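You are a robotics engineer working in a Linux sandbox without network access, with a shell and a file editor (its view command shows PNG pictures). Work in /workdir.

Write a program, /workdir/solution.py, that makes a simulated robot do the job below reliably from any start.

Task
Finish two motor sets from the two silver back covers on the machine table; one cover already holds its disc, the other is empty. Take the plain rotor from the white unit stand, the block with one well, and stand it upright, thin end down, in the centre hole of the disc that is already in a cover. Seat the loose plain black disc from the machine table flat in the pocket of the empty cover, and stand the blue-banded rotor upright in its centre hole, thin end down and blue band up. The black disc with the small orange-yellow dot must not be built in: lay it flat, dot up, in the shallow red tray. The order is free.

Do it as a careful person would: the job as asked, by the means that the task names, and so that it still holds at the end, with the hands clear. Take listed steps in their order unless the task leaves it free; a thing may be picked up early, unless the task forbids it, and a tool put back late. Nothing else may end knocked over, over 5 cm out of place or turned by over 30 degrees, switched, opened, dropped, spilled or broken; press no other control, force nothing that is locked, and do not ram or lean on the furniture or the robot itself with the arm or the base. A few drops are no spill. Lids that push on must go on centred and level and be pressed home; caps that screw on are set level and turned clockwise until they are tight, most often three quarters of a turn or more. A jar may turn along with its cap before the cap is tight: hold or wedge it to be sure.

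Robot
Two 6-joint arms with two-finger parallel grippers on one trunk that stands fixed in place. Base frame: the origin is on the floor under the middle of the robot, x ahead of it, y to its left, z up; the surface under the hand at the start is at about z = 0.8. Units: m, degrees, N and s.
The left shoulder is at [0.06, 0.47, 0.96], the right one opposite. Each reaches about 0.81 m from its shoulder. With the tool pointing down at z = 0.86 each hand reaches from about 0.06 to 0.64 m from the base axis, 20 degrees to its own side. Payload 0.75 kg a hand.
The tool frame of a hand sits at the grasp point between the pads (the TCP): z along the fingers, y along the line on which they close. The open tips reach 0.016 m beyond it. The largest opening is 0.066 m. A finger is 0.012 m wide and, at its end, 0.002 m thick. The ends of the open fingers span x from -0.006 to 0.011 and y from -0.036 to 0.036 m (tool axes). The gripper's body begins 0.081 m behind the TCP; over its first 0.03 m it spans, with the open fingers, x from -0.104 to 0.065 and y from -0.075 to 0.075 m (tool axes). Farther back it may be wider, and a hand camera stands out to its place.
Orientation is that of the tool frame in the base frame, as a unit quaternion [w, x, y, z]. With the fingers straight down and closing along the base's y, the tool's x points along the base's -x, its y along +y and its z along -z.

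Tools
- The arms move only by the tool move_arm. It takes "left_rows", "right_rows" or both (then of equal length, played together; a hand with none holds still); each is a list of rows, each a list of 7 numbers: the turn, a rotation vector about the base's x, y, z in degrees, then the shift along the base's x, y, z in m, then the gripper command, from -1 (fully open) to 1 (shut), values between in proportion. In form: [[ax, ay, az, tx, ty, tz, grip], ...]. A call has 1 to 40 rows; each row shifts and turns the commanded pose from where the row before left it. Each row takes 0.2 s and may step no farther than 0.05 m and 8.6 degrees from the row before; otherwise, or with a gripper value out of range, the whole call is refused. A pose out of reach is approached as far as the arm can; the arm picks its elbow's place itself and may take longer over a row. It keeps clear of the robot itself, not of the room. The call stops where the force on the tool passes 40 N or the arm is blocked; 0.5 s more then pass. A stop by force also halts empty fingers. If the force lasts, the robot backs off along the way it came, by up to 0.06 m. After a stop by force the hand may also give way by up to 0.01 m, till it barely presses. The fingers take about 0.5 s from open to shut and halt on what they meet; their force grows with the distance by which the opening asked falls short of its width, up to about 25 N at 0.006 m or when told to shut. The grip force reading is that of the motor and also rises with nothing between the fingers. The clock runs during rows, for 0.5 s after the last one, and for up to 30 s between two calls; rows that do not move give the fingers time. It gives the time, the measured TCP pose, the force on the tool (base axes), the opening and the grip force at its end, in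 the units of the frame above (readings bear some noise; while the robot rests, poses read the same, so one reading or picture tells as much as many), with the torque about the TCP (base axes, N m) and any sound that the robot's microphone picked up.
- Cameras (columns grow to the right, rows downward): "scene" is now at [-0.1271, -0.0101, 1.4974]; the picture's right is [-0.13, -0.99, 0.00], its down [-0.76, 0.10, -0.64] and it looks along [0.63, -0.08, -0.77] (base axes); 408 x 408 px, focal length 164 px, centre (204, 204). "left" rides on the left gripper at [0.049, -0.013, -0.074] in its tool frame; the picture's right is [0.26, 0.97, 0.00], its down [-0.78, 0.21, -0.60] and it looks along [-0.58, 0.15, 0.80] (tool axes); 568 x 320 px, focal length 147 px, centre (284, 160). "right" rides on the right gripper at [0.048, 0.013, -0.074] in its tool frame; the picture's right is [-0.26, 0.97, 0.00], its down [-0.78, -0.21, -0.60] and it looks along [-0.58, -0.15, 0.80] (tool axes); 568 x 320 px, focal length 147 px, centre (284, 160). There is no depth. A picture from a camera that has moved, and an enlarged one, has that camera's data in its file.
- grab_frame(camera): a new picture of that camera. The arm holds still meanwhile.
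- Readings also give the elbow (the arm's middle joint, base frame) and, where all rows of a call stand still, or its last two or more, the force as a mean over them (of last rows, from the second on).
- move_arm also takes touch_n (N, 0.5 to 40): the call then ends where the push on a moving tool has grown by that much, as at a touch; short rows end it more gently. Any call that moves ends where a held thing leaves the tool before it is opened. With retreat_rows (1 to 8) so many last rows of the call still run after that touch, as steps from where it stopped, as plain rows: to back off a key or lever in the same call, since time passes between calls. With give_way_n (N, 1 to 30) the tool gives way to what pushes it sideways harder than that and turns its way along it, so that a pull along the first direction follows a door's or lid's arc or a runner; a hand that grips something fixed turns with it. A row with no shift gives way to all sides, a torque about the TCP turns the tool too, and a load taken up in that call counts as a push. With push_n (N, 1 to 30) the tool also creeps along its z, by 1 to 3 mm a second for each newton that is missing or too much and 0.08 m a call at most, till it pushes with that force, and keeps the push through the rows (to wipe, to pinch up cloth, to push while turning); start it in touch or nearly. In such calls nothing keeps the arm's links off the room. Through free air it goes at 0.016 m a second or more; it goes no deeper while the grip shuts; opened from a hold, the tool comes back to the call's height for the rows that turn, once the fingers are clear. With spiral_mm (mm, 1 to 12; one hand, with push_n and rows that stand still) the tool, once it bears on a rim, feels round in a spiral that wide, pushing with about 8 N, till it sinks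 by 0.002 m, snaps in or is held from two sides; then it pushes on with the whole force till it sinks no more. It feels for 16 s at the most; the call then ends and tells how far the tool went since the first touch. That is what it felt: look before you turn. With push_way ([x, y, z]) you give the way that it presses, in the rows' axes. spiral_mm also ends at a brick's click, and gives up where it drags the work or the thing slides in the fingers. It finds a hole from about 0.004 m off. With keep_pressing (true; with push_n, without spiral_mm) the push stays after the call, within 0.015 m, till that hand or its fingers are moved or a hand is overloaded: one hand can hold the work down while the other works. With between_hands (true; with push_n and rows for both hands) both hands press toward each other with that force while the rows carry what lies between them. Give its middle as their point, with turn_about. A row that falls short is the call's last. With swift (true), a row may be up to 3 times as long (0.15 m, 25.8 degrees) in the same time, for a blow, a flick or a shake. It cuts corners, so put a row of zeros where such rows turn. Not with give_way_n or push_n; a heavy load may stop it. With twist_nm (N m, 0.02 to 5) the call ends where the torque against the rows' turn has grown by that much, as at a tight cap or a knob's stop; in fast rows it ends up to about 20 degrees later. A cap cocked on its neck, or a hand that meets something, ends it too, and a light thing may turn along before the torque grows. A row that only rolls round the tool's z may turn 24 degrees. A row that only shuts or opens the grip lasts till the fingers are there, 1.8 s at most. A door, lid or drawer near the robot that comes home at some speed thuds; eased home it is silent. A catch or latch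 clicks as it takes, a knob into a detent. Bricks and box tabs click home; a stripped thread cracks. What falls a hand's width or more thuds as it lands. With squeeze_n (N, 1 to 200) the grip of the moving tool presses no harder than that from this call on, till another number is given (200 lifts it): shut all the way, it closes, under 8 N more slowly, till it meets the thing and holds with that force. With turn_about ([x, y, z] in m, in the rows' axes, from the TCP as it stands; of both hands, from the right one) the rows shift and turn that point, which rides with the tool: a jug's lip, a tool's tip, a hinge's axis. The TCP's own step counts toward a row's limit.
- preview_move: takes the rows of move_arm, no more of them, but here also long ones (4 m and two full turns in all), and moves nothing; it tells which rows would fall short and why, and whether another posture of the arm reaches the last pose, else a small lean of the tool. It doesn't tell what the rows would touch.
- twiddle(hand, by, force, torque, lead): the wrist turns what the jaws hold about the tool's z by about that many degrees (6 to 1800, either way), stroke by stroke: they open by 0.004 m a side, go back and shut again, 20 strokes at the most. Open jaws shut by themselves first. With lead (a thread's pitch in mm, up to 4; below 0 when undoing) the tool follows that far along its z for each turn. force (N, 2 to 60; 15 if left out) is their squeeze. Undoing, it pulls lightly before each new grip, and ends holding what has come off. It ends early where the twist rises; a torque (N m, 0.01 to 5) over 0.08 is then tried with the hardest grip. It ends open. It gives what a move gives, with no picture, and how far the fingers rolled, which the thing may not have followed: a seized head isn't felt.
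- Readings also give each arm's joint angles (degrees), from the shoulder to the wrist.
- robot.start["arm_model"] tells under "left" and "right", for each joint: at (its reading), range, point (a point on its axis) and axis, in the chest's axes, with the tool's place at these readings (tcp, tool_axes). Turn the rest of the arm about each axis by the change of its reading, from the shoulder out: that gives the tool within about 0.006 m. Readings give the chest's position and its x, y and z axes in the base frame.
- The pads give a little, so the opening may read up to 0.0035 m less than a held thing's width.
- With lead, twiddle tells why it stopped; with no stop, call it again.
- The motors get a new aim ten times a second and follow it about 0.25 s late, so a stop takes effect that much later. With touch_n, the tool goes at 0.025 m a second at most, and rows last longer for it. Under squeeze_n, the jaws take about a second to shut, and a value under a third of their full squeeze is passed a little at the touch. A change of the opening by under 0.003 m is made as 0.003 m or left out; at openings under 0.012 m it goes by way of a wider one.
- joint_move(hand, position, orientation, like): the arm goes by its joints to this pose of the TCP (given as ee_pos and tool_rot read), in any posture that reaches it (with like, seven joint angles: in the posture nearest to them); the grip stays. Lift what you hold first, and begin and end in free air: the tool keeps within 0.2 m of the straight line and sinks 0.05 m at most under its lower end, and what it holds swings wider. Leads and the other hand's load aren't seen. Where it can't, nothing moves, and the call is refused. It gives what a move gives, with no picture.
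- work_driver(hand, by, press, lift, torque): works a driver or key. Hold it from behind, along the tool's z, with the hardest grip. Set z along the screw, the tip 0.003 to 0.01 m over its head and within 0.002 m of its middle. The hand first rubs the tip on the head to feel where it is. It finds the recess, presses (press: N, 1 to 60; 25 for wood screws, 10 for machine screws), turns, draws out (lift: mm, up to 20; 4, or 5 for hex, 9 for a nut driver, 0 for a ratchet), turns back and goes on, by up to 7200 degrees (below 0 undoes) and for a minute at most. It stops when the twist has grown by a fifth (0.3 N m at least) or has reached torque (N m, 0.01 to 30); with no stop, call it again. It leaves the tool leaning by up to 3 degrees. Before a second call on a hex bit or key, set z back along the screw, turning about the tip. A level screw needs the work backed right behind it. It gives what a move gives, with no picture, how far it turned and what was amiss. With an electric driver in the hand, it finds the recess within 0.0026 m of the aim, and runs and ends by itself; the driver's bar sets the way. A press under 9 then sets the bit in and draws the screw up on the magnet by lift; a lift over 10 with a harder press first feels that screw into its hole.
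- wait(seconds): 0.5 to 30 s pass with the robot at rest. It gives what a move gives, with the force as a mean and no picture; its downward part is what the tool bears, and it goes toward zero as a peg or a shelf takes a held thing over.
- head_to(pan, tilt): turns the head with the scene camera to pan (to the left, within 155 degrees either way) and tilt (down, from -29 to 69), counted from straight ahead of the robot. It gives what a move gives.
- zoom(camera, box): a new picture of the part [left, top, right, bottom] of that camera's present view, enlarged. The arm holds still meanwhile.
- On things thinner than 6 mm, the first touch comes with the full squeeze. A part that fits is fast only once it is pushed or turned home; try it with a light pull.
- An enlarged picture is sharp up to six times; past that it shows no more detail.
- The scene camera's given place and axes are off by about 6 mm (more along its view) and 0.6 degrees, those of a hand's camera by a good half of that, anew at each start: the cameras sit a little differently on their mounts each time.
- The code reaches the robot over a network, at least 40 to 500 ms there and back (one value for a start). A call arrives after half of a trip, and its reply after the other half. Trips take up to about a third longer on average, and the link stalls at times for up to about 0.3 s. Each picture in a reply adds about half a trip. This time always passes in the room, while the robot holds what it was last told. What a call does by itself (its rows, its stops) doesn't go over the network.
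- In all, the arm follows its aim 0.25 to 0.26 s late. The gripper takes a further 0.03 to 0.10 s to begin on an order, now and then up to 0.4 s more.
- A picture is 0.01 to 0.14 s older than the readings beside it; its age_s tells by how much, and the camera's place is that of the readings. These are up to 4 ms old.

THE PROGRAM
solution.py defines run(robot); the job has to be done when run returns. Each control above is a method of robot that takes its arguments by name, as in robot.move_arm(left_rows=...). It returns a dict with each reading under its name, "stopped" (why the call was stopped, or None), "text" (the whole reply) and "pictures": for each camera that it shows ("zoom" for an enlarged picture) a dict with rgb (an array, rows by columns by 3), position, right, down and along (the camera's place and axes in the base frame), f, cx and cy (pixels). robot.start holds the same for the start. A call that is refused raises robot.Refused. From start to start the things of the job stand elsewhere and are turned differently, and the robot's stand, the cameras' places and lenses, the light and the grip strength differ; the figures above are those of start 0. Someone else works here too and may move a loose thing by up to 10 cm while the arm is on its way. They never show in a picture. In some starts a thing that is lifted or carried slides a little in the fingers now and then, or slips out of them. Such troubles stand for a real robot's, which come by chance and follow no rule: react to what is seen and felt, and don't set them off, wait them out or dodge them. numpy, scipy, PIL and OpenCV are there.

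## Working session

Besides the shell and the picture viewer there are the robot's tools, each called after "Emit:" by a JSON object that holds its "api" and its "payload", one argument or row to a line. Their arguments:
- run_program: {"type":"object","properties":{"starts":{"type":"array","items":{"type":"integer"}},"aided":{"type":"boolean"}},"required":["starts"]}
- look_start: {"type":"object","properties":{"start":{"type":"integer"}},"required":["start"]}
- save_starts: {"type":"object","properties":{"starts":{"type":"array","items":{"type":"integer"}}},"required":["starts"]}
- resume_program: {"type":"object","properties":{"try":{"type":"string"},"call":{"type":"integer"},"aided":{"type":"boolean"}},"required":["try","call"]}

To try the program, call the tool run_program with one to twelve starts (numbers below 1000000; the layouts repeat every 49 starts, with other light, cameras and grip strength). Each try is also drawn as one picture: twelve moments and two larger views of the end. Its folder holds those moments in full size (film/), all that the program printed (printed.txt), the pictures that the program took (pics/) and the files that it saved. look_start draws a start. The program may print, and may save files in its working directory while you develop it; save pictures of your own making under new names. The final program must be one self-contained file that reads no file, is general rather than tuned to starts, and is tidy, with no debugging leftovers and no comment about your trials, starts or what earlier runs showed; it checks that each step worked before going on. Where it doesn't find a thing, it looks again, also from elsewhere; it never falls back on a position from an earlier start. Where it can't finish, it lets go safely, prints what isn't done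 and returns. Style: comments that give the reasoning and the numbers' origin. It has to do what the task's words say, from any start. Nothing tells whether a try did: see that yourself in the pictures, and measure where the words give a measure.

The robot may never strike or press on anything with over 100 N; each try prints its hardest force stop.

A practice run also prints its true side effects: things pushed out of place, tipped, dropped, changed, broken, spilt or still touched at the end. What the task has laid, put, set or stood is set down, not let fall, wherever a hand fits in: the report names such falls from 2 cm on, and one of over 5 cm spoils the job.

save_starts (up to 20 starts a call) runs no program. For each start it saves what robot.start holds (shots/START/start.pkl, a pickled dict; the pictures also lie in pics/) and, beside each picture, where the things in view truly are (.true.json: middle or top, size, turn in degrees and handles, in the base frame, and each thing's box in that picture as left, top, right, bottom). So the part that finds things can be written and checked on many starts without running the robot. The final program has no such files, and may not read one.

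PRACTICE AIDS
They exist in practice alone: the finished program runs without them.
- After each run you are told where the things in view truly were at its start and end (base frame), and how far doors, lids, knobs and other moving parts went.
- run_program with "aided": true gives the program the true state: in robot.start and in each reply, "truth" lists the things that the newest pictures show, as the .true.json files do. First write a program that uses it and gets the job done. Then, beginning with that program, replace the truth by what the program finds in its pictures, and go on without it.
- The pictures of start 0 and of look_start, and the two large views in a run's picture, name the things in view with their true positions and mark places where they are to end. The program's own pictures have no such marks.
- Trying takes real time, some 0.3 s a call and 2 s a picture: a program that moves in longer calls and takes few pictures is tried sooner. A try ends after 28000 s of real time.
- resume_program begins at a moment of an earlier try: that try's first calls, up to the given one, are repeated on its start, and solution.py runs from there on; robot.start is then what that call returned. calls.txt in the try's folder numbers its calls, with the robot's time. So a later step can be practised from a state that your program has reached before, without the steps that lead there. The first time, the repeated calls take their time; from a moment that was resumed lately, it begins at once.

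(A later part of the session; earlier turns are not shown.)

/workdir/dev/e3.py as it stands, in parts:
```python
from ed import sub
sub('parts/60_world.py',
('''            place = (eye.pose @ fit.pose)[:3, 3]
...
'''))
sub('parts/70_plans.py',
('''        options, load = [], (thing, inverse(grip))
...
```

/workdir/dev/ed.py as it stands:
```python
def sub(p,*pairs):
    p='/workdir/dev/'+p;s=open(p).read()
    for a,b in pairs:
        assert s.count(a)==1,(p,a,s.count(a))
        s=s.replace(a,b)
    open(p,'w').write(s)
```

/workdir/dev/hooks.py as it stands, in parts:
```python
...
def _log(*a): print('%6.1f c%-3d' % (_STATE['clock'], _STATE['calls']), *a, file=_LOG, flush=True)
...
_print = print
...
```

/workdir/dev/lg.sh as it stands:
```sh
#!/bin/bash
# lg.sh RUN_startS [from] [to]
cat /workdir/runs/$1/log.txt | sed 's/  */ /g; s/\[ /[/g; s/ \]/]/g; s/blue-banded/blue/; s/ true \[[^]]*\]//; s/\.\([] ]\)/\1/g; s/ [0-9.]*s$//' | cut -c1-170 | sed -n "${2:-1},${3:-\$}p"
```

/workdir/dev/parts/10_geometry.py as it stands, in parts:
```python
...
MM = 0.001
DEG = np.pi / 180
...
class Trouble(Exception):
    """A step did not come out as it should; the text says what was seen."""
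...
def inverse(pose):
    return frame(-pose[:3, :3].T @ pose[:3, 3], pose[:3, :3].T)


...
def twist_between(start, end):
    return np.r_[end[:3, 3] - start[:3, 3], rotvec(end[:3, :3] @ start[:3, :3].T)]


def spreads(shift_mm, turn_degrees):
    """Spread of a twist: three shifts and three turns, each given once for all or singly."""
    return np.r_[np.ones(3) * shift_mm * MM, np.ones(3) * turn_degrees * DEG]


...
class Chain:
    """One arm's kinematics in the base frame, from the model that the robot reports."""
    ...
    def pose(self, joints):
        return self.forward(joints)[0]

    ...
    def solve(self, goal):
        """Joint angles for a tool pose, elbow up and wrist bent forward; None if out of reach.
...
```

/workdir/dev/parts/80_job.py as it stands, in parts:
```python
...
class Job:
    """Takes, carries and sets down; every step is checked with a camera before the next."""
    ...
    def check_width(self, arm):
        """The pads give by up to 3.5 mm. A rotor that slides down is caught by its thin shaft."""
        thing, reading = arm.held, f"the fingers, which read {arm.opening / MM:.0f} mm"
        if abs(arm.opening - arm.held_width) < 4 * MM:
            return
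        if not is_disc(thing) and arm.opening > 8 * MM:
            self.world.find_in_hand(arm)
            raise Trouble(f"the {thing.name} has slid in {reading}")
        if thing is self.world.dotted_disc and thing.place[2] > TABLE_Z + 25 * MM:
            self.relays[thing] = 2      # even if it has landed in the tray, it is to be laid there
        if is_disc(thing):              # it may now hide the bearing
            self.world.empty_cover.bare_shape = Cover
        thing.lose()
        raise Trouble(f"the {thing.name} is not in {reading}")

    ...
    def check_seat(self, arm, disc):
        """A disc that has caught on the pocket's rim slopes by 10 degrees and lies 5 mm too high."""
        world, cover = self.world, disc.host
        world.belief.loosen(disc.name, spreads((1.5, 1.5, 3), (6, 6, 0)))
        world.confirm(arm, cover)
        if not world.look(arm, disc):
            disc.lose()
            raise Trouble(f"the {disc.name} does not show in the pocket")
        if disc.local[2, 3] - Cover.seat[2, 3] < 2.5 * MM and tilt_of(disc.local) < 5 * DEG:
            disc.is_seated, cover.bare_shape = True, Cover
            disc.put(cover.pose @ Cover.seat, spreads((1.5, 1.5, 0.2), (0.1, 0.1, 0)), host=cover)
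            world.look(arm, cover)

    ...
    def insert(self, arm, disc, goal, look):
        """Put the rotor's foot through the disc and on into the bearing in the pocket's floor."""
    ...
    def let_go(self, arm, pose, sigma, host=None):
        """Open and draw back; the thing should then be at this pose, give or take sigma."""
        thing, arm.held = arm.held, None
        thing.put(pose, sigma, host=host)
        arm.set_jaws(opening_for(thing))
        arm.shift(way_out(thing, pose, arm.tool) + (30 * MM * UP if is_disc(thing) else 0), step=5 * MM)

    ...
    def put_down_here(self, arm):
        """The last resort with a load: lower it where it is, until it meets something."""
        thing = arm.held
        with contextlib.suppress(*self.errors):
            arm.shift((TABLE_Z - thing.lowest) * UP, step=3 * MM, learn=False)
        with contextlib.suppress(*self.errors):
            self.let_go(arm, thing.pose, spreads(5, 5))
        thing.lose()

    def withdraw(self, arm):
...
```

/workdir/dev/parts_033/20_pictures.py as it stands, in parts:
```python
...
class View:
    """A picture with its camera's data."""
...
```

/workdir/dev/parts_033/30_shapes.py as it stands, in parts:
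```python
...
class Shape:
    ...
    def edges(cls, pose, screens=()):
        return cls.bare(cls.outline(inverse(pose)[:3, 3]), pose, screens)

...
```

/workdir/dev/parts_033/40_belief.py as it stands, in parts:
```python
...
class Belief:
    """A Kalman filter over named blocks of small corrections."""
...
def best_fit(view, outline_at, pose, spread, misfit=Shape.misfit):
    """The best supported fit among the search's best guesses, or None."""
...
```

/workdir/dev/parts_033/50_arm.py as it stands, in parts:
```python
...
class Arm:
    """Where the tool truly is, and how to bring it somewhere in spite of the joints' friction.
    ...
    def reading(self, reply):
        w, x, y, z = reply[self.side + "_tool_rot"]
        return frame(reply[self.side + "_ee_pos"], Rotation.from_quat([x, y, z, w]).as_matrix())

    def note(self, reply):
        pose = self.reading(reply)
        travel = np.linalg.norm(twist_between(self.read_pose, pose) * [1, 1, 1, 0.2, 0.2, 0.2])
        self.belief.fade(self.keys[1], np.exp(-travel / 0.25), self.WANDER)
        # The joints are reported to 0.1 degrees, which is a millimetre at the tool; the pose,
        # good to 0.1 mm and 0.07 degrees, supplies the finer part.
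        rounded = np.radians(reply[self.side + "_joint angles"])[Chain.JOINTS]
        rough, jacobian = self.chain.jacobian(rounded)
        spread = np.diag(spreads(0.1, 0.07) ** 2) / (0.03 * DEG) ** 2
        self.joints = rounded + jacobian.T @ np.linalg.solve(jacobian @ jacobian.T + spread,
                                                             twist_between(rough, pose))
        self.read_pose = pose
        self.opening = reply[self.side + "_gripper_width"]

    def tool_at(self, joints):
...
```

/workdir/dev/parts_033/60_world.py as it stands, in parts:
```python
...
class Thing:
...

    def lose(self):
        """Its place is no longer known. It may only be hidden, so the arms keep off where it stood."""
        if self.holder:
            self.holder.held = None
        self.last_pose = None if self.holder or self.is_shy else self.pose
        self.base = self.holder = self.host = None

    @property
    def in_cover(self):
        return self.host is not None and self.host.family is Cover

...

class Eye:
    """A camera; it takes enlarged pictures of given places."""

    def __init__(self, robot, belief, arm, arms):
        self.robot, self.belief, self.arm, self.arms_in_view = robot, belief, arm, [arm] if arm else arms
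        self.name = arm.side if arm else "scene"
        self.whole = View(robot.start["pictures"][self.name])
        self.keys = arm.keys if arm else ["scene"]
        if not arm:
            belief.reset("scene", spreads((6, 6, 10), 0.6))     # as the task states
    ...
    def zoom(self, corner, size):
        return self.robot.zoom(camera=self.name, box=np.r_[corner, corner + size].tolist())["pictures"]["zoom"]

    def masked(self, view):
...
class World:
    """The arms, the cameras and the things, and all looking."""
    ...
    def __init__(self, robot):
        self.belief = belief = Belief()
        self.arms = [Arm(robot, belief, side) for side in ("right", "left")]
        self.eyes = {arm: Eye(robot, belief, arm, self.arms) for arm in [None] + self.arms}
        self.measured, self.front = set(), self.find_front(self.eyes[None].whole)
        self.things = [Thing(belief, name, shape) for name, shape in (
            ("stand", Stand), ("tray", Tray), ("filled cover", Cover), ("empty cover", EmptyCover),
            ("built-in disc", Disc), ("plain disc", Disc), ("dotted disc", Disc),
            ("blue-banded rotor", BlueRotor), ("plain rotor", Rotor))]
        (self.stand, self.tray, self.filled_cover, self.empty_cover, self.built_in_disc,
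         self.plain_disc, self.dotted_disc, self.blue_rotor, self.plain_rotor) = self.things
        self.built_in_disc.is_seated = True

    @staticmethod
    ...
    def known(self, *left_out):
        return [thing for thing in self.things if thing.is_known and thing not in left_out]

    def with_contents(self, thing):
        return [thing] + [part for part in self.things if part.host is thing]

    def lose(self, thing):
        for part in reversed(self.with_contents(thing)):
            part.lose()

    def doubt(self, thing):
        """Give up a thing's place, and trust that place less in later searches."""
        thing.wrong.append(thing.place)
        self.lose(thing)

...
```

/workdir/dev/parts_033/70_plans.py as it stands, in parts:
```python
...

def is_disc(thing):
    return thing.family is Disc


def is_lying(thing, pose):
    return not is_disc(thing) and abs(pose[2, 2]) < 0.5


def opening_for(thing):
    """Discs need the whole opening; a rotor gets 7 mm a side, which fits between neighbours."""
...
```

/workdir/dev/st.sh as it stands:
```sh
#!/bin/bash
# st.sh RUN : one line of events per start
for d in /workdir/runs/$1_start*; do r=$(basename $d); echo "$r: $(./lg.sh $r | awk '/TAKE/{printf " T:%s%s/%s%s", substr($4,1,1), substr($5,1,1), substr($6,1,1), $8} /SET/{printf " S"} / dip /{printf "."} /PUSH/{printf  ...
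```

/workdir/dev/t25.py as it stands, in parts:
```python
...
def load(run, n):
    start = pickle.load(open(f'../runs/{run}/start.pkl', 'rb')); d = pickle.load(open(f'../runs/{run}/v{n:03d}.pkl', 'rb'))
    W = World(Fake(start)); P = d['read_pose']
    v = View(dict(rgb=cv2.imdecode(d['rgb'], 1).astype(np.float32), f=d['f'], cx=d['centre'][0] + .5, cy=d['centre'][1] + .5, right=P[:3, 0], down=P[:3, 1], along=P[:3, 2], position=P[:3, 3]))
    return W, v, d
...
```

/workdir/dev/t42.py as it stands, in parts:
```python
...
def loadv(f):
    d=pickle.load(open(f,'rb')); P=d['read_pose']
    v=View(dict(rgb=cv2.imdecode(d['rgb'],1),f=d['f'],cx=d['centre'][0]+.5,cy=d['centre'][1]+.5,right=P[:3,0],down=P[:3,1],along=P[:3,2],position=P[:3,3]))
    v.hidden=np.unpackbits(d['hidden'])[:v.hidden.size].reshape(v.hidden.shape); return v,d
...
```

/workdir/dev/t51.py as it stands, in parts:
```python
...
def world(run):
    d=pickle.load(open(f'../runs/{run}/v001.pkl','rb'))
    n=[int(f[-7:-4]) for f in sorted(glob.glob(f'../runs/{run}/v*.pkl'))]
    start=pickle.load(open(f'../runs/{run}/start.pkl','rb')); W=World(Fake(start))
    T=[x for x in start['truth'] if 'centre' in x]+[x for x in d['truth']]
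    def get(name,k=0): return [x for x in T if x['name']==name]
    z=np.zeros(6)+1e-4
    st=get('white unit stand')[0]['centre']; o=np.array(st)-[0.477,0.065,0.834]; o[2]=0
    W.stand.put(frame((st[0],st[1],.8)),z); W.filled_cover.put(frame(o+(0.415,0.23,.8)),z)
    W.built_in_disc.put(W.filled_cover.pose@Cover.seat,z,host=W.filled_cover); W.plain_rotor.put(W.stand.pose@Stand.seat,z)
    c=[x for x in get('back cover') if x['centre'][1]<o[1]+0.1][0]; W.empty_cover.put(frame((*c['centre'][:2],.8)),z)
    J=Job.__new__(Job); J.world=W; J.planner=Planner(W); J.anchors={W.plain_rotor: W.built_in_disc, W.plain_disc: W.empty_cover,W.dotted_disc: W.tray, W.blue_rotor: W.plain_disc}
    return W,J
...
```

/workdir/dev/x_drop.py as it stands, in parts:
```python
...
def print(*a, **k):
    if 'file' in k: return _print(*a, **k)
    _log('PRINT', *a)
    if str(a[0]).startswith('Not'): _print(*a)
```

```bash
cd /workdir/dev; ./st.sh 037; for d in ../runs/037_*; do r=$(basename $d); echo $r; ./lg.sh $r | awk '/JAM/{p=1} p{print} /jaws 54|PRINT/{p=0}' | cut -c1-120; done
```

```text
037_start63:  | T:pr/l50 S... T:pd/r5 S. T:dd/r25 S. T:br/r55 Sd.. |
037_start64:  | T:pr/l45 S.. T:pd/r15 S. T:dd/r25 S. T:br/r60 Sd... |
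037_start65:  | T:pr/l45 S INHAND ! S.. | T:pd/r5 S. ! miss:empty | SEARCH miss:empty miss:empty T:dd/r35 S. SEARCH miss:empty miss:empty miss:empty | SEARCH miss:empty miss:empty miss:empty | SEARCH miss:empty miss:empty miss:empty | ! !
037_start68:  | T:pr/l45 S.. T:pd/r15 S. T:dd/r15 S. T:br/r60 Sd.. |
037_start63
 97.9 c49 JAM
 100.5 c50 line miss [1.3 -4.7 9.9 -0.9 -0.1] F [-3 2 1] over -2.5
 100.5 c51 v022 left plain rotor HELD ok f159 sup 0.62 n 57 sur 3.9 err [-6.8 -1.2 1.1] tilt 0.1/2
 100.5 c52 v023 left plain rotor HELD ok f147 sup 0.61 n 54 sur 0.1 err [-6.8 -1.6 0.7] tilt 0.3/2
 100.5 c53 v024 left filled cover ok f365 sup 0.90 n 38 sur 0.6 err [-6.6 -2.6 -0.1] tilt 0.1/0
 100.5 c53 v025 left built-in disc ok f365 sup 0.88 n 23 sur 1.3 err [-6.3 -2.5 0.4] tilt 0.1/0
 100.5 c54 v026 scene filled cover ok f1050 sup 0.78 n 39 sur 0.6 err [-6.3 -2.7 -0.1] tilt 0.1/0
 100.5 c54 v027 scene built-in disc FAIL f1050 None err [-6.2 -2.6 0.4] tilt 0.1/0
 100.5 c54 v028 scene plain rotor HELD ok f1050 sup 0.78 n 66 sur 1.3 err [-6.4 -2.4 0.4] tilt 2.5/2
 104.7 c55 jaws 54 -> 54.3
 260.9 c143 JAM
 263.7 c144 line miss [1.7 3.1 9.4 0.9 -0.1] F [8 2 -3] over -1.1
 263.7 c145 v087 right blue rotor HELD ok f162 sup 0.69 n 84 sur 4.2 err [-5.7 0.7 0.4] tilt 0.9/0
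 263.7 c146 v088 right blue rotor HELD ok f147 sup 0.75 n 86 sur 0.2 err [-5.7 0.6 0.3] tilt 0.8/0
 263.7 c147 v089 right empty cover ok f372 sup 0.88 n 36 sur 1.3 err [-6.1 0.5 -0.2] tilt 0.1/0
 263.7 c147 v090 right plain disc ok f372 sup 0.88 n 22 sur 1.8 err [-6.3 -0.2 0.2] tilt 0.1/0
 263.7 c148 v091 scene empty cover ok f1050 sup 0.65 n 31 sur 0.7 err [-6.3 0.7 -0.2] tilt 0.1/0
 263.7 c148 v092 scene plain disc FAIL f1050 None err [-6.5 0.1 0.2] tilt 0.1/0
 263.7 c148 v093 scene blue rotor HELD ok f1050 sup 0.77 n 89 sur 1.2 err [-6.2 0.1 0.1] tilt 0.3/0
 268.0 c149 jaws 54 -> 54.3
037_start64
 69.6 c41 JAM
 72.2 c42 line miss [1.1 -4.4 9.7 -1.3 0] F [-3 2 2] over -2.7
 72.2 c43 v020 left plain rotor HELD ok f160 sup 0.67 n 59 sur 4.0 err [3.6 4.1 0.9] tilt 0.3/2
 72.2 c44 v021 left plain rotor HELD ok f147 sup 0.72 n 60 sur 0.2 err [3.7 2.8 0.5] tilt 1.0/2
 72.2 c45 v022 left filled cover ok f364 sup 0.93 n 39 sur 0.4 err [3.9 3.2 -0.1] tilt 0.1/0
 72.2 c45 v023 left built-in disc ok f364 sup 0.84 n 21 sur 3.5 err [4 3.4 0.4] tilt 0.1/0
 72.2 c46 v024 scene filled cover ok f1001 sup 0.80 n 41 sur 0.6 err [4.9 3.4 -0.1] tilt 0.1/0
 72.2 c46 v025 scene built-in disc FAIL f1001 None err [3.9 3.4 0.4] tilt 0.1/0
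 72.2 c46 v026 scene plain rotor HELD ok f1001 sup 0.77 n 65 sur 1.0 err [4.3 2.5 0.2] tilt 2.4/2
 74.9 c47 jaws 54 -> 53.5
 207.6 c139 JAM
 210.0 c140 line miss [3.2 2.9 10 1.2 -0.3] F [1 0 -5] over -0.3
 210.0 c141 v087 right blue rotor HELD ok f181 sup 0.60 n 77 sur 4.1 err [5.6 3 1] tilt 1.6/0
 210.0 c142 v088 right blue rotor HELD ok f147 sup 0.65 n 79 sur 0.2 err [5.8 4.1 0.9] tilt 2.1/0
 210.0 c143 v089 right empty cover ok f391 sup 0.78 n 35 sur 1.7 err [5.4 3.8 -0.1] tilt 0.1/0
 210.0 c143 v090 right plain disc ok f391 sup 0.75 n 21 sur 3.2 err [4.8 2.8 0.6] tilt 0.1/0
 210.0 c144 v091 scene empty cover ok f1001 sup 0.73 n 33 sur 0.7 err [5.4 4 -0.1] tilt 0.1/0
 210.0 c144 v092 scene plain disc FAIL f1001 None err [5 2.8 0.6] tilt 0.1/0
 210.0 c144 v093 scene blue rotor HELD ok f1001 sup 0.76 n 88 sur 1.3 err [5.7 3.9 -0.1] tilt 0.2/0
 212.6 c145 jaws 54 -> 54.2
037_start65
 108.8 c54 JAM
 111.7 c55 line miss [0.7 -4.9 11.3 -1.2 0.1] F [-5 1 3] over -2.9
 111.7 c56 v028 left plain rotor HELD ok f165 sup 0.51 n 49 sur 4.7 err [-1.7 4.3 1.9] tilt 0.8/3
 111.7 c57 v029 left plain rotor HELD ok f147 sup 0.57 n 55 sur 0.7 err [-1.9 0.3 -0.3] tilt 7.5/3
 111.7 c58 v030 left filled cover ok f370 sup 0.90 n 38 sur 0.5 err [-1.1 2.8 0] tilt 0.2/0
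 111.7 c58 v031 left built-in disc ok f370 sup 0.90 n 19 sur 3.6 err [-1.1 4 0.6] tilt 0.2/0
 111.7 c59 v032 scene filled cover ok f1035 sup 0.94 n 50 sur 0.7 err [-0.3 2.8 0] tilt 0.2/0
 111.7 c59 v033 scene built-in disc FAIL f1035 None err [-1.2 4 0.6] tilt 0.2/0
 111.7 c59 v034 scene plain rotor HELD ok f1035 sup 0.77 n 64 sur 2.5 err [-0.6 2.7 0.2] tilt 3.6/3
 116.0 c60 jaws 54 -> 53.6
037_start68
 112.5 c52 JAM
 115.5 c53 line miss [2.2 -4.2 9.4 -0.9 -0.2] F [-5 1 2] over -2.6
 115.5 c54 v021 left plain rotor HELD ok f157 sup 0.67 n 58 sur 3.6 err [5.3 2.1 1.3] tilt 0.3/2
 115.5 c55 v022 left plain rotor HELD ok f147 sup 0.69 n 57 sur 0.2 err [5.4 1.4 1.2] tilt 0.5/2
 115.5 c56 v023 left filled cover ok f338 sup 0.86 n 37 sur 1.0 err [5.5 0.7 0] tilt 0.1/0
 115.5 c56 v024 left built-in disc ok f338 sup 0.87 n 20 sur 1.6 err [5.7 1.8 0.6] tilt 0.2/0
 115.5 c57 v025 scene filled cover ok f1180 sup 0.81 n 42 sur 1.5 err [6.3 0.5 0] tilt 0.2/0
 115.5 c57 v026 scene built-in disc FAIL f1180 None err [6.2 1.6 0.6] tilt 0.2/0
 115.5 c57 v027 scene plain rotor HELD ok f1180 sup 0.81 n 68 sur 1.8 err [5.9 0.3 0.5] tilt 2.3/2
 120.7 c58 jaws 54 -> 53.6
 285.1 c146 JAM
 288.1 c147 line miss [1 2.7 9 1 -0] F [-2 -1 -3] over -0.4
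 288.1 c148 v086 right blue rotor HELD ok f167 sup 0.68 n 86 sur 3.8 err [-0.8 -2.9 1.2] tilt 1.6/0
 288.1 c149 v087 right blue rotor HELD ok f147 sup 0.74 n 89 sur 0.6 err [-0.6 -1.3 1.1] tilt 1.8/0
 288.1 c150 v088 right empty cover ok f352 sup 0.88 n 35 sur 0.3 err [-0.7 -3.8 -0.1] tilt 0.1/0
 288.1 c150 v089 right plain disc ok f352 sup 0.83 n 24 sur 2.8 err [-0.9 -4.4 0.4] tilt 0.1/0
 288.1 c151 v090 scene empty cover ok f1180 sup 0.78 n 35 sur 2.3 err [-0.3 -3.4 -0.1] tilt 0.1/0
 288.1 c151 v091 scene plain disc FAIL f1180 None err [-0.1 -3.9 0.4] tilt 0.0/0
 288.1 c151 v092 scene blue rotor HELD ok f1180 sup 0.80 n 95 sur 3.7 err [-0.8 -3.2 0.9] tilt 0.1/0
 293.3 c152 jaws 54 -> 54.3
```

```bash
cd /workdir/dev; ./lg.sh 037_start65 | awk 'NR<22{print} /TAKE plain disc/{p=1} p{n++; if(n<75)print}' | cut -c1-160; ls ../runs/037_start65 | head -5; cat mont.py | head -30
```

```text
 5.9 c1 travel right to [330 -440 1040] miss [-0.4 1.1 1.1 0.2 -0.1 0.1] q [6.4 -16.5 111 0.2 85.4 6.3] zero [0 0 0 0 0 0]
 5.9 c2 fingers right True [0.7 2 -3.2 0 -0.1 -0.1]
 12.7 c3 travel left to [330 440 1040] miss [0.9 0.1 -0.4 0.3 0.2 0] q [6.5 -16 110.9 -0.3 85.4 6.5] zero [0 0 0 0 0 0]
 12.7 c4 fingers left True [-1.3 0.2 -1 0.1 0.1 -0.1]
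 12.7 c13 find stand Stand at [473.5 117 834] tilt 0.0
 12.7 c13 find tray Tray at [711.8 -176.3 815] tilt 0.1
 12.7 c13 find filled cover Cover err [-2.7 5.6 -0] tilt 0.1/0
 12.7 c13 find empty cover EmptyCover err [16.8 -352.4 -0] tilt 0.0/0
 12.7 c13 find built-in disc SeatedDisc err [-4.2 5.1 0.5] tilt 0.1/0
 12.7 c13 find plain disc Disc err [-2.1 5.1 0.5] tilt 0.0/0
 12.7 c13 find dotted disc Disc err [-2.5 3.4 -0.2] tilt 0.0/0
 12.7 c13 find blue rotor BlueRotor err [-2.5 5.3 0] tilt 90.0/90
 12.7 c13 find plain rotor Rotor err [-2.9 3.7 -0] tilt 0.2/0
 12.7 c13 STOCK done [0, 0, 0, 0]
 12.7 c13 TAKE plain rotor left lean 45
 42.9 c14 jaws 54 -> 54.1
 48.0 c15 travel left to [452 189.5 978.4] miss [-0.6 1.5 0 -0.3 0.1 0.2] q [22.4 9.1 106 50.6 44.8 -81] zero [0 0 0 0 0 0]
 48.0 c15 fingers left True [-1.3 0.2 -1 0.1 0.1 -0.1]
 48.0 c16 v001 left plain rotor ok f191 sup 0.64 n 89 sur 0.8 err [-0.1 1.5 -0] tilt 0.2/0
 48.0 c17 v002 left stand ok f329 sup 0.88 n 65 sur 2.7 err [-2.5 5.9 0] tilt 0.1/0
 48.0 c18 v003 left empty cover ok f881 sup 0.77 n 108 sur 2.8 err [18.5 -353.9 -0.1] tilt 0.1/0
 127.7 c73 TAKE plain disc right lean 5
 135.1 c74 jaws 66 -> 66.0
 141.3 c75 travel right to [304 -144 883.5] miss [-0.5 -2.1 -1.2 -0 0.1 -0.1] q [53.3 14.2 106.9 -0.7 54.1 8] zero [0 0 0 0 0 0]
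 141.3 c75 fingers right True [0.7 2 -3.2 0 -0.1 -0.1]
 141.3 c76 v047 right plain disc ok f213 sup 1.00 n 104 sur 2.2 err [1.9 3.9 0.5] tilt 0.1/0
 141.3 c77 v048 right blue rotor ok f672 sup 0.76 n 79 sur 2.8 err [0.8 4.7 -0] tilt 90.0/90
 141.3 c78 v049 right empty cover ok f860 sup 0.79 n 114 sur 1.7 err [2 4.6 -0.2] tilt 0.1/0
 145.8 c79 line miss [-0.5 -0.3 0.2 0 0.1] F [0 -1 -3] over -4.9
 145.8 c80 v050 right plain disc ok f211 sup 1.00 n 104 sur 1.0 err [3.3 4.1 0.6] tilt 0.1/0
 148.5 c81 line miss [-0.3 0.8 -0.1 -0 0.2] F [3 4 -1] over -4.8
 148.5 c82 v051 right plain disc ok f192 sup 1.00 n 98 sur 0.6 err [3.6 4 0.6] tilt 0.1/0
 150.8 c83 edge miss [-0.3 -0.4 -0.2 -0.3 0.2] F [-2 -2 -2]
 152.4 c84 jaws 0 -> 59.0
 152.4 c85 v052 right plain disc HELD ok f444 sup 1.00 n 92 sur 0.3 err [3.8 4 -0.4] tilt 0.7/0
 152.4 c85 taken; grip error [-0.5 -0.1 0 -0.2 -0.2 -0]
 152.4 c85 SET plain disc
 156.6 c86 line miss [-0 1 1.6 0.3 0] F [2 4 -2] over -4.4
 156.6 c87 v053 right plain disc HELD ok f460 sup 1.00 n 92 sur 1.6 err [3.7 4 0.7] tilt 0.6/0
 156.6 c88 v054 right plain disc HELD ok f285 sup 1.00 n 91 sur 0.0 err [3.8 4 0.6] tilt 0.6/0
 156.6 c88 relieved q [50.8 17.2 106.9 3.3 53.8 6.1] over -4.4 limit 10.7
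 163.1 c89 travel right to [437.2 -73.5 877.4] miss [0.3 1.5 -1.6 -0.1 0.3 0.3] q [44.6 40.6 63.3 3.3 73.8 1.1] zero [2 0.3 -0.1 -3.3 -2.5 0.1]
 163.1 c90 v055 right plain disc HELD ok f465 sup 0.88 n 81 sur 0.1 err [2.5 6.3 -0.7] tilt 0.3/1
 163.1 c91 v056 right empty cover ok f406 sup 0.90 n 36 sur 1.6 err [4.7 6.7 -0.2] tilt 0.1/0
 163.1 c91 v057 right plain disc HELD ok f406 sup 0.82 n 45 sur 0.3 err [4.2 6 -0.4] tilt 0.2/1
 163.1 c92 v058 right blue rotor ok f293 sup 0.73 n 81 sur 1.9 err [5.3 6.7 -0.1] tilt 90.0/90
 167.2 c93 line miss [-1.2 -1.1 -0.5 -0.2 0.3] F [-5 -4 -4] over -1.7
 167.2 c94 v059 right plain disc HELD ok f466 sup 0.82 n 75 sur 0.1 err [4.4 4.8 0.3] tilt 0.4/0
 167.2 c95 v060 right empty cover ok f344 sup 0.83 n 34 sur 1.1 err [4.6 4.5 -0.1] tilt 0.0/0
 167.2 c95 v061 right plain disc HELD ok f344 sup 0.80 n 74 sur 0.2 err [4.2 3.9 0.5] tilt 0.4/0
 170.1 c96 edge miss [-0.6 0 0.9 -0.2 0.5] F [-12 -12 -6]
 171.7 c97 dip miss [-0.5 -0.2 -0.2 -0.7 0.9] F [0 -1 -5]
 173.3 c98 jaws 66 -> 66.0
 176.7 c99 line miss [1.5 1.2 2.6 0.4 -0.3] F [13 12 3] over -2.5
 176.7 c100 v062 right empty cover ok f391 sup 0.92 n 66 sur 0.8 err [4.9 5.3 -0.1] tilt 0.0/0
 176.7 c100 v063 right plain disc ok f391 sup 1.00 n 40 sur 0.5 err [5.3 5.5 0.4] tilt 0.5/0
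 176.7 c101 v064 right plain disc FAIL f882 sup 1.00 n 40 sur 6.5 err [5.3 5.5 0.4] tilt 0.5/0
 176.7 c101 PRINT the plain disc does not show in the pocket
 185.2 c102 travel right to [330 -440 1040] miss [1.3 1.2 -1.1 0.1 0.2 -0] q [4.6 -16.3 111.4 3.7 87.6 6.5] zero [1.8 0.4 -0.5 -3.6 -2.4 -0.1]
 185.2 c102 fingers right True [0.7 1.9 -3.2 -0.1 -0.1 -0.1]
 185.2 c102 fingers left True [-1.3 0.2 -1 0 0.1 -0.1]
 185.2 c111 v065 scene stand ok f1035 sup 0.81 n 78 sur 1.5 err [3.7 6.3 0.2] tilt 0.2/0
 185.2 c111 v066 scene tray ok f1035 sup 0.99 n 77 sur 1.0 err [6.2 9.1 0.1] tilt 0.3/0
 185.2 c111 v067 scene filled cover ok f1035 sup 0.86 n 50 sur 0.7 err [2.2 5.1 -0] tilt 0.2/0
 185.2 c111 v068 scene empty cover FAIL f1035 sup 0.42 n 61 sur 0.5 err [5 5.3 -0.1] tilt 0.1/0
 185.2 c111 v069 scene dotted disc ok f1035 sup 1.00 n 104 sur 0.2 err [2.7 4.4 -0.1] tilt 0.1/0
 185.2 c111 v070 scene blue rotor ok f1035 sup 0.77 n 135 sur 0.6 err [4.9 6.7 -0.1] tilt 90.0/90
 185.2 c111 v071 scene plain rotor ok f1035 sup 0.79 n 85 sur 1.0 err [1.4 5.8 0.1] tilt 0.2/0
 185.2 c111 find empty cover MISSING
 185.2 c111 find plain disc Disc err [-20.8 9.4 32.5] tilt 4.2/0
 185.2 c111 STOCK done [1, 0, 0, 0]
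 185.2 c111 SEARCH
 205.9 c112 travel right to [420 -120 1060] miss [0.7 -1.3 -1.7 -0.3 0.1 -0.1] q [51.4 14.9 75.5 -21.3 75 57.2] zero [1.8 0.4 -0.5 -3.6 -2.4 -0.1]
 205.9 c113 v072 right blue rotor ok f435 sup 0.78 n 93 sur 1.2 err [4.8 6.7 -0.1] tilt 89.9/90
 205.9 c114 v073 right stand ok f599 sup 0.83 n 30 sur 1.4 err [3.3 5.8 0.2] tilt 0.2/0
 205.9 c127 find empty cover MISSING
 221.5 c128 travel right to [330 -440 1040] miss [-1.1 0.9 1.2 0.3 -0 0] q [4.5 -17 111.5 4 87.9 5.9] zero [1.9 0.4 -0.5 -3.7 -2.3 0.3]
 227.7 c129 travel left to [420 120 1060] miss [0.5 0.5 0.1 0.4 -0.1 -0.4] q [53.5 15.1 74.7 -22.9 72.5 55.5] zero [-0.1 0.2 0.2 -2 0.1 1.2]
 227.7 c130 v074 left stand ok f359 sup 0.80 n 47 sur 1.0 err [4 5.5 0.2] tilt 0.2/0
 227.7 c131 v075 left filled cover ok f395 sup 0.84 n 32 sur 2.2 err [3.4 4.1 -0.1] tilt 0.2/0
 227.7 c131 v076 left built-in disc FAIL f395 None err [2.4 5.3 0.5] tilt 0.3/0
 227.7 c131 v077 left plain rotor ok f395 sup 0.71 n 75 sur 2.1 err [3.4 4.1 0.1] tilt 0.1/0
 227.7 c144 find empty cover MISSING
 246.6 c145 travel left to [330 440 1040] miss [0 -0.2 0.7 0.1 0.2 -0.3] q [6.3 -16.6 111.1 2.1 85.6 4.4] zero [0.1 0.5 -0.3 -2.2 0.1 1.6]
 246.6 c145 TAKE dotted disc right lean 35
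 249.1 c146 jaws 66 -> 66.0
 257.7 c147 travel right to [322.4 169.9 884] miss [-0.8 -0.8 -1.5 -0.1 0.4 0.1] q [64.9 54.5 42.6 9.3 50.8 -9.3] zero [1.7 0.4 -0.4 -3.7 -2.4 0.2]
 257.7 c147 fingers right True [0.6 1.8 -3.2 -0.1 -0.1 -0]
 257.7 c148 v078 right dotted disc ok f213 sup 0.99 n 103 sur 1.0 err [4.1 2.2 -0.1] tilt 0.1/0
 257.7 c149 v079 right filled cover ok f347 sup 0.93 n 42 sur 1.5 err [4.2 3.6 -0.1] tilt 0.2/0
 257.7 c149 v080 right built-in disc FAIL f347 None err [3.3 4.8 0.4] tilt 0.3/0
 257.7 c149 v081 right plain rotor ok f347 sup 0.61 n 89 sur 1.6 err [3.5 4.1 0.2] tilt 0.1/0
 257.7 c150 v082 right stand ok f247 sup 1.00 n 35 sur 2.7 err [5.4 4.1 0.1] tilt 0.2/0
 262.1 c151 line miss [0.2 -1.2 -3.2 -0.3 -0] F [8 16 -1] over -1.3
 262.1 c152 v083 right dotted disc ok f202 sup 1.00 n 104 sur 0.8 err [3.9 1.1 -0] tilt 0.1/0
calls.txt
film
film.png
log.txt
moves.pkl
import sys
from PIL import Image, ImageDraw
def mont(files,out,cols=2,scale=1.0,label=True):
    ims=[Image.open(f).convert('RGB') for f in files]
    ims=[im.resize((int(im.width*scale),int(im.height*scale)),Image.LANCZOS) if scale!=1 else im for im in ims]
    w=max(i.width for i in ims);h=max(i.height for i in ims)
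    rows=(len(ims)+cols-1)//cols
    W=Image.new('RGB',(w*cols,h*rows))
    for k,im in enumerate(ims):
        if label: ImageDraw.Draw(im).text((3,3),files[k].split('/')[-1],fill=(255,255,0))
        W.paste(im,((k%cols)*w,(k//cols)*h))
    W.save(out)
if __name__=='__main__':
    mont(sys.argv[4:],sys.argv[1],int(sys.argv[2]),float(sys.argv[3]))
```

```bash
cd /workdir/dev; cat lib.py; cat t50.py | head -30; cat ../runs/03[1-7]_*/log.txt | grep FAIL | awk '{for(i=1;i<=NF;i++){if($i=="sup")s=$(i+1); if($i=="sur")u=$(i+1)}; if($0~/ sup / && s>0.5) print}' | cut -c1-130 | head -30; cat ../runs/03[1-7]_*/log.txt | grep " ok " | awk '{for(i=1;i<=NF;i++){if($i=="sur")u=$(i+1)}; h[int(u*2)/2]++} END{for(k in h)print k,h[k]}' | sort -n
```

```text
import glob,pickle,time,sys
exec(''.join(open(f).read() for f in sorted(glob.glob('/workdir/dev/parts/*.py'))))
np.set_printoptions(suppress=True,linewidth=220,precision=2)
from t42 import *
import re
r=sys.argv[1]
for l in open(f'../runs/{r}/log.txt'):
    m=re.search(r'(v\d+) (left|right) (plain|blue-banded) rotor HELD.*tilt (\S+)',l)
    if not m: continue
    v,d=loadv(f'../runs/{r}/{m[1]}.pkl'); sh=globals()[d['shape']]; P=d['pose']; out=[]
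    for w in (0,5):
        sp=d['spread'].copy(); R=P[:3,:3]
        s=w*spreads((1.5, 0.15, 1.5), (0.8, 2.5, 0)); sp[:3,:3]+=R@np.diag(s[:3]**2)@R.T; sp[3:,3:]+=R@np.diag(s[3:]**2)@R.T
        f=best_fit(v,lambda p:sh.edges(p,d['screens']),P,sp,sh.misfit)
        t=twist_between(P,f.pose)
        # update
        H=f.rows; news=f.values+H@t; K=np.linalg.solve(H@sp@H.T+np.eye(6),H@sp).T; x=K@news; C=sp-K@H@sp
        out.append('sup %.2f sur %.1f fit %s %5.1f upd %s %5.1f sd %.1f'%(f.support,f.surprise,(t[:3]@R*1e3).round(1),(t[3:]@R)[1]/DEG,(x[:3]@R*1e3).round(1),(x[3:]@R)[1]/DEG,np.sqrt(R[:,1]@C[3:,3:]@R[:,1])/DEG))
    print(m[1],m[4],' | '.join(out))
 153.3 c90    v051 right dotted disc  FAIL f165 sup 1.00 n 79 sur 6.8 err [ 5.3 53.4 -0. ] tilt 0.1/0 true [0.331, 0.097, 0.806] 0
 176.7 c101   v064 right plain disc  FAIL f882 sup 1.00 n 40 sur 6.5 err [5.3 5.5 0.4] tilt 0.5/0 true [0.434, -0.079, 0.817] 0.0s
0 627
0.5 1293
1 1078
1.5 682
2 350
2.5 196
3 55
3.5 21
4 10
4.5 7
5 1
```

```bash
cd /workdir/dev; cat t42.py | head -20; cat > t53.py <<'EOF'
from t42 import *
import re
def both(path):
    v,d=loadv(path); sh=globals()[d['shape']]; P=d['pose']; sp=d['spread']
    f=best_fit(v,lambda p:sh.edges(p,d['screens']),P,sp,sh.misfit)
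    if f is None: return None
    t=twist_between(P,f.pose); H=f.rows; news=f.values+H@t
    return d, f, t, np.sqrt(news@np.linalg.solve(H@sp@H.T+np.eye(6),news))
for n in ('v063','v064'):
    d,f,t,s=both(f'../runs/037_start65/{n}.pkl'); print(n,f.support,f.surprise,s,t/np.repeat([MM,DEG],3),np.sqrt(np.diag(d['spread']))/np.repeat([MM,DEG],3), d['pose'][:3,3])
    w,V=np.linalg.eigh(d['spread']); print((V.T@t)/np.sqrt(np.maximum(w,1e-12)), np.sqrt(np.maximum(w,0))*1e3)
EOF
python3 t53.py; python3 mont.py /tmp/m.png 2 1.3 ../runs/037_start65/v063.png ../runs/037_start65/v064.png
```

```text
from lib import *
from off import overlay
def loadv(f):
    d=pickle.load(open(f,'rb')); P=d['read_pose']
    v=View(dict(rgb=cv2.imdecode(d['rgb'],1),f=d['f'],cx=d['centre'][0]+.5,cy=d['centre'][1]+.5,right=P[:3,0],down=P[:3,1],along=P[:3,2],position=P[:3,3]))
    v.hidden=np.unpackbits(d['hidden'])[:v.hidden.size].reshape(v.hidden.shape); return v,d
DIP=4*DEG
def variant(base,look,keep=True):
    class L(base):
        @classmethod
        def outline(cls,eye):
            rows=[base.outline(eye)]
            radii,heights=cls.flank[:,:1],cls.flank[:,2:3]
            for side in (1,-1):
                a=np.pi+np.arctan2(-eye[1],-eye[0])/2+side*(45*DEG+DIP)+0*radii
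                out=np.c_[np.cos(a),np.sin(a),0*a]
                rows.append(edge_rows(radii*out+heights*UP,UP,-side*np.c_[-np.sin(a),np.cos(a),0*a],look))
            return np.vstack(rows)
    return L
if __name__=='__main__':
v063 1.0 0.5276996908191149 0.535506710153334 [-0.32 -0.67 -0.84 -0.55  0.02  0.01] [2.13 2.55 2.71 6.01 4.55 3.94] [-0.   -0.05  0.14]
[-0.14  0.5  -0.07  0.    0.09 -0.01] [  2.13   2.13   3.04   6.5  104.83 104.87]
v064 1.0 6.508113994323904 5.403332621898562 [0.57 0.64 0.47 0.1  0.3  0.26] [0.15 0.59 1.57 2.02 1.62 1.4 ] [-0.   -0.05  0.14]
[-5.38  3.66  0.16 -0.   -0.04 -0.19] [ 0.14  0.15  1.52  6.49 35.31 36.82]
```

View /tmp/m.png

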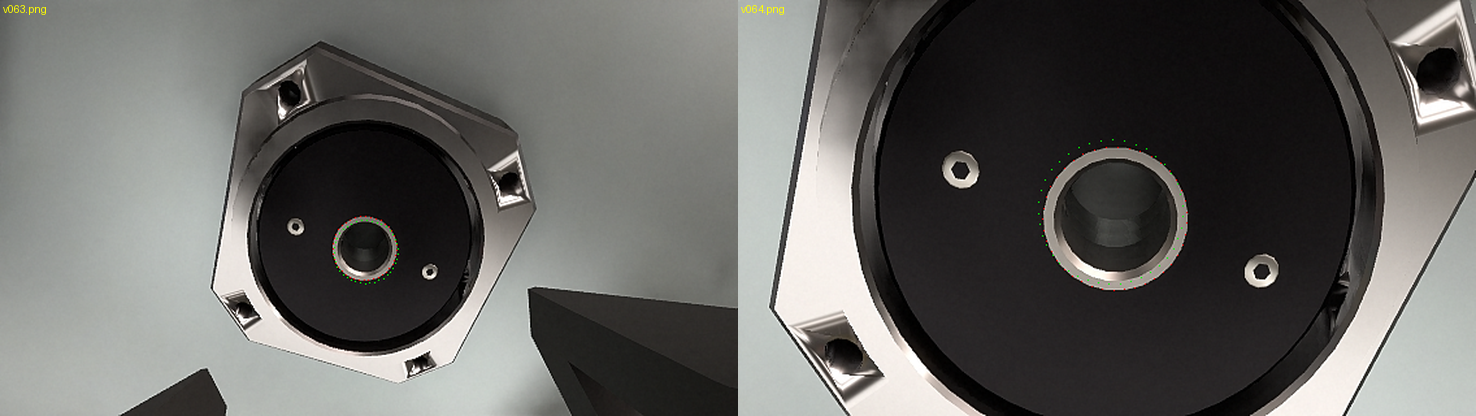

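```bash
cd /workdir/dev; cat > t54.py <<'EOF'
from t42 import *
out=[]
for run in sorted(glob.glob('../runs/03[3-7]_*')):
    prev=None
    for f in sorted(glob.glob(run+'/v*.pkl')):
        d=pickle.load(open(f,'rb'))
        if d['eye']=='scene': continue
        if prev is not None and prev['eye']==d['eye'] and np.allclose(prev['joints'],d['joints']) and prev['f']!=d['f']:
            t=twist_between(prev['read_pose'],d['read_pose'])/np.repeat([MM,DEG],3)
            out.append((np.linalg.norm(t[:3]),np.linalg.norm(t[3:]),f,t))
        prev=d
a=np.array([o[:2] for o in out]); print(len(a),np.percentile(a,[50,90,99,100],axis=0))
for o in sorted(out,key=lambda o:-o[0])[:10]: print(o[2],o[3])
print([o[3] for o in out if o[2].endswith('037_start65/v064.pkl')])
EOF
python3 t54.py; sed -n '97,102p' ../runs/037_start65/calls.txt; ls ../runs/037_start65/pics | sed -n '1,3p'; python3 - <<'EOF'
import json,glob
for f in sorted(glob.glob('/workdir/runs/037_start65/pics/*.json')):
    n=f.split('/')[-1]
    if n[:3] in('099','100','101') and 'true' not in n: print(n, json.load(open(f)))
EOF
```

```text
699 [[0.1  0.01]
 [0.22 0.03]
 [0.51 0.11]
 [1.12 0.27]]
../runs/037_start64/v052.pkl [ 0.    0.5   1.    0.06  0.01 -0.02]
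../runs/037_start65/v014.pkl [-1.    0.3  -0.4   0.07  0.08  0.03]
../runs/037_start65/v064.pkl [-0.3  -0.7   0.2  -0.15  0.14  0.  ]
../runs/037_start68/v043.pkl [ 0.6  -0.2   0.4   0.01 -0.02  0.02]
../runs/035_start34/v042.pkl [-0.5   0.5   0.    0.01 -0.01  0.01]
../runs/033_start55/v033.pkl [ 0.5   0.4   0.    0.16 -0.22  0.  ]
../runs/034_start32/v058.pkl [-0.1  -0.1  -0.5  -0.03  0.01  0.  ]
../runs/034_start60/v059.pkl [-0.1   0.   -0.5  -0.    0.   -0.02]
../runs/037_start68/v050.pkl [-0.2   0.3   0.2   0.15  0.11 -0.  ]
../runs/037_start68/v014.pkl [-0.3  -0.2  -0.2   0.03  0.01 -0.01]
[array([-0.3 , -0.7 ,  0.2 , -0.15,  0.14,  0.  ])]
97 171.7 s move_arm
98 173.3 s move_arm
99 176.7 s move_arm
100 177.0 s zoom
101 177.7 s zoom
102 185.2 s move_arm
000_left.json
000_left.png
000_right.json
099_zoom.json {'position': [0.263, -0.1806, 0.8945], 'right': [-0.4653, 0.8837, 0.0519], 'down': [0.7148, 0.3404, 0.6109], 'along': [0.5222, 0.3214, -0.79], 'f': 192.9, 'cx': 288.1, 'cy': 199.8, 'age_s': 0.028}
```

```bash
cd /workdir/dev; cat > t55.py <<'EOF'
from t42 import *
class R: pass
out=[]
for run in sorted(glob.glob('../runs/03[3-57]_*')):
    r=R(); r.start=pickle.load(open(run+'/start.pkl','rb')); b=Belief(); arms={s:Arm(r,b,s) for s in ('left','right')}
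    prev=None
    for f in sorted(glob.glob(run+'/v*.pkl')):
        d=pickle.load(open(f,'rb'))
        if d['eye']=='scene': continue
        a=arms[d['eye']]
        if prev is None or not np.allclose(prev['joints'],d['joints']):
            t=twist_between(a.chain.pose(d['joints']), d['read_pose']@inverse(a.mount))/np.repeat([MM,DEG],3)
            out.append((np.linalg.norm(t[:3]),np.linalg.norm(t[3:]),f,t,d['name'],d['held']))
        prev=d
a=np.array([o[:2] for o in out]); print(len(a),np.percentile(a,[50,90,99,100],axis=0))
for o in sorted(out,key=lambda o:-o[0])[:12]: print(o[2],o[3],o[4],o[5])
EOF
python3 t55.py
```

```text
925 [[0.44 0.11]
 [1.04 0.2 ]
 [1.57 0.33]
 [1.91 0.44]]
../runs/034_start56/v055.pkl [-1.66  0.93  0.16  0.07 -0.03  0.2 ] dotted disc True
../runs/033_start66/v015.pkl [-1.05  1.4   0.35  0.08 -0.09  0.04] plain rotor True
../runs/034_start66/v015.pkl [-1.2   1.21  0.34  0.04  0.01  0.07] plain rotor True
../runs/033_start83/v007.pkl [-1.22 -0.49  0.97  0.06  0.07 -0.08] plain rotor True
../runs/034_start66/v008.pkl [-1.12  1.13  0.01  0.04  0.01  0.08] plain rotor True
../runs/033_start66/v004.pkl [-1.11  1.1   0.26  0.06 -0.01  0.07] plain rotor False
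../runs/033_start66/v008.pkl [-1.16  1.02  0.34  0.04  0.17  0.21] plain rotor True
../runs/034_start66/v007.pkl [-1.04  1.07  0.52  0.05 -0.06  0.06] plain rotor True
../runs/033_start66/v007.pkl [-1.16  0.97  0.44  0.05  0.01  0.06] plain rotor True
../runs/034_start58/v009.pkl [-1.57  0.04  0.01  0.22 -0.   -0.03] plain rotor True
../runs/037_start65/v010.pkl [-0.28  1.38 -0.7  -0.18  0.    0.12] plain rotor True
../runs/033_start50/v056.pkl [ 0.21 -1.33 -0.78 -0.4   0.05 -0.11] dotted disc True
```

```bash
cd /workdir/dev; grep -n "lose()\|\.lose(\|bare_shape" parts/*.py; cat > /tmp/e.py <<'EOF'
import sys; sys.path.insert(0,'/workdir/dev')
from ed import sub
sub('parts/50_arm.py',("""    def note(self, reply):
        pose = self.reading(reply)
        travel =""","""    def note(self, reply):
        self.rounded = np.radians(reply[self.side + "_joint angles"])[Chain.JOINTS]
        self.opening = reply[self.side + "_gripper_width"]
        self.note_pose(self.reading(reply))

    def note_pose(self, pose):
        travel ="""),
("""        rounded = np.radians(reply[self.side + "_joint angles"])[Chain.JOINTS]
        rough, jacobian = self.chain.jacobian(rounded)
""","""        rough, jacobian = self.chain.jacobian(self.rounded)
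"""),
("""        self.joints = rounded + jacobian.T @ np.linalg.solve(jacobian @ jacobian.T + spread,
                                                             twist_between(rough, pose))
        self.read_pose = pose
        self.opening = reply[self.side + "_gripper_width"]
""","""        finer = jacobian.T @ np.linalg.solve(jacobian @ jacobian.T + spread, twist_between(rough, pose))
        self.joints, self.read_pose = self.rounded + finer, pose
"""))
sub('parts/60_world.py',("""        return self.robot.zoom(camera=self.name, box=np.r_[corner, corner + size].tolist())["pictures"]["zoom"]
""","""        picture = self.robot.zoom(camera=self.name, box=np.r_[corner, corner + size].tolist())["pictures"]["zoom"]
        if self.arm:        # it may have crept on since its last reading
            self.arm.note_pose(View(picture).read_pose @ inverse(self.arm.mount))
        return picture
"""),
("""    def lose(self):
        \"\"\"Its place is no longer known. It may only be hidden, so the arms keep off where it stood.\"\"\"
        if self.holder:
            self.holder.held = None
        self.last_pose = None if self.holder or self.is_shy else self.pose
        self.base = self.holder = self.host = None

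""",""),
("""        for part in reversed(self.with_contents(thing)):
            part.lose()
""","""        \"\"\"Its place is no longer known. It may only be hidden, so the arms keep off where it stood.\"\"\"
        for part in reversed(self.with_contents(thing)):
            if is_disc(part):       # it may lie over the bearing
                self.empty_cover.bare_shape = Cover
            if part.holder:
                part.holder.held = None
            part.last_pose = None if part.holder or part.is_shy else part.pose
            part.base = part.holder = part.host = None
"""))
sub('parts/80_job.py',("""        if is_disc(thing):              # it may now hide the bearing
            self.world.empty_cover.bare_shape = Cover
        thing.lose()
""","""        self.world.lose(thing)
"""),
("""                thing.lose()
                raise Trouble(f"the {thing.name} is not seen upright""","""                world.lose(thing)
                raise Trouble(f"the {thing.name} is not seen upright"""),
("""            disc.lose()
""","""            world.lose(disc)
"""),
("""            disc.is_seated, cover.bare_shape = True, Cover
""","""            disc.is_seated = True
"""),
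("""            self.let_go(arm, thing.pose, spreads(5, 5))
        thing.lose()
""","""            self.let_go(arm, thing.pose, spreads(5, 5))
        self.world.lose(thing)
"""))
EOF
python3 /tmp/e.py; grep -n "lose()\|\.lose(\|bare_shape" parts/*.py hooks.py x_*.py; grep -n "family is Disc\|is_disc" parts/60_world.py
```

```text
parts/60_world.py:10:        self.belief, self.name, self.bare_shape = belief, name, shape
parts/60_world.py:36:        return SeatedDisc if self.family is Disc and self.in_cover else self.bare_shape
parts/60_world.py:167:            part.lose()
parts/60_world.py:172:        self.lose(thing)
parts/60_world.py:441:                    self.lose(thing)
parts/80_job.py:106:            self.world.empty_cover.bare_shape = Cover
parts/80_job.py:107:        thing.lose()
parts/80_job.py:155:                thing.lose()
parts/80_job.py:186:            disc.lose()
parts/80_job.py:189:            disc.is_seated, cover.bare_shape = True, Cover
parts/80_job.py:303:        thing.lose()
parts/60_world.py:10:        self.belief, self.name, self.bare_shape = belief, name, shape
parts/60_world.py:29:        return SeatedDisc if self.family is Disc and self.in_cover else self.bare_shape
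parts/60_world.py:165:                self.empty_cover.bare_shape = Cover
parts/60_world.py:174:        self.lose(thing)
parts/60_world.py:443:                    self.lose(thing)
parts/80_job.py:105:        self.world.lose(thing)
parts/80_job.py:153:                world.lose(thing)
parts/80_job.py:184:            world.lose(disc)
parts/80_job.py:301:        self.world.lose(thing)
x_lift.py:32:    log.close()
29:        return SeatedDisc if self.family is Disc and self.in_cover else self.bare_shape
164:            if is_disc(part):       # it may lie over the bearing
365:        if thing.family is Disc and self.tray.is_known:
373:        if thing.family is Disc:
```

```bash
cd /workdir/dev; cat > /tmp/e.py <<'EOF'
import sys; sys.path.insert(0,'/workdir/dev')
from ed import sub
sub('parts/80_job.py',("""            disc.is_seated = True
""","""            disc.is_seated, cover.bare_shape = True, Cover
"""))
defs='''def is_disc(thing):
    return thing.family is Disc


def is_lying(thing, pose):
    return not is_disc(thing) and abs(pose[2, 2]) < 0.5


'''
sub('parts/70_plans.py',(defs,''))
sub('parts/60_world.py',("class Eye:\n",defs+"class Eye:\n"),
("SeatedDisc if self.family is Disc and","SeatedDisc if is_disc(self) and"),
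("if thing.family is Disc and self.tray","if is_disc(thing) and self.tray"),
("        if thing.family is Disc:\n","        if is_disc(thing):\n"))
EOF
python3 /tmp/e.py
cat > x_blind.py <<'EOF'
# forced failures of looks: a whole look fails now and then, and things are forgotten after steps
_BL = {}
def _rng(world): return _BL.setdefault('r', np.random.default_rng(int(world.arms[0].robot.start['left_ee_pos'][0] * 1e5) + 1))
_look = World.look
def _l(self, arm, thing):
    if _BL.get('left', 0) > 0 and _BL['thing'] is thing:
        _BL['left'] -= 1; _log('BLIND', thing.name); return False
    if _BL.get('n', 0) < 7 and _rng(self).random() < 0.05:
        _BL['n'] = _BL.get('n', 0) + 1; _BL['left'], _BL['thing'] = 1, thing; _log('BLIND', thing.name); return False
    return _look(self, arm, thing)
World.look = _l
_move = Job.move
def _mv(self, thing):
    _move(self, thing); w = self.world; r = _rng(w)
    if r.random() < 0.6 and _BL.get('f', 0) < 4:
        _BL['f'] = _BL.get('f', 0) + 1
        a = self.anchors[thing]; t = [a.host or a, a.host or a, thing, w.things[r.integers(9)]][r.integers(4)]
        if t.is_known: _log('FORGET', t.name); w.doubt(t); raise Trouble('provoked')
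Job.move = _mv
_print2 = print
def print(*a, **k):
    if 'file' in k: return _print(*a, **k)
    _log('PRINT', *a)
    if str(a[0]).startswith('Not'): _print(*a)
EOF
sed -i 's| /PRINT/| /BLIND/{printf " b:%s%s",substr($4,1,1),substr($5,1,1)} /FORGET/{printf " F:%s%s",substr($4,1,1),substr($5,1,1)} /PRINT/|' st.sh; ./build.sh x_blind.py
```

```text
(no output)
```

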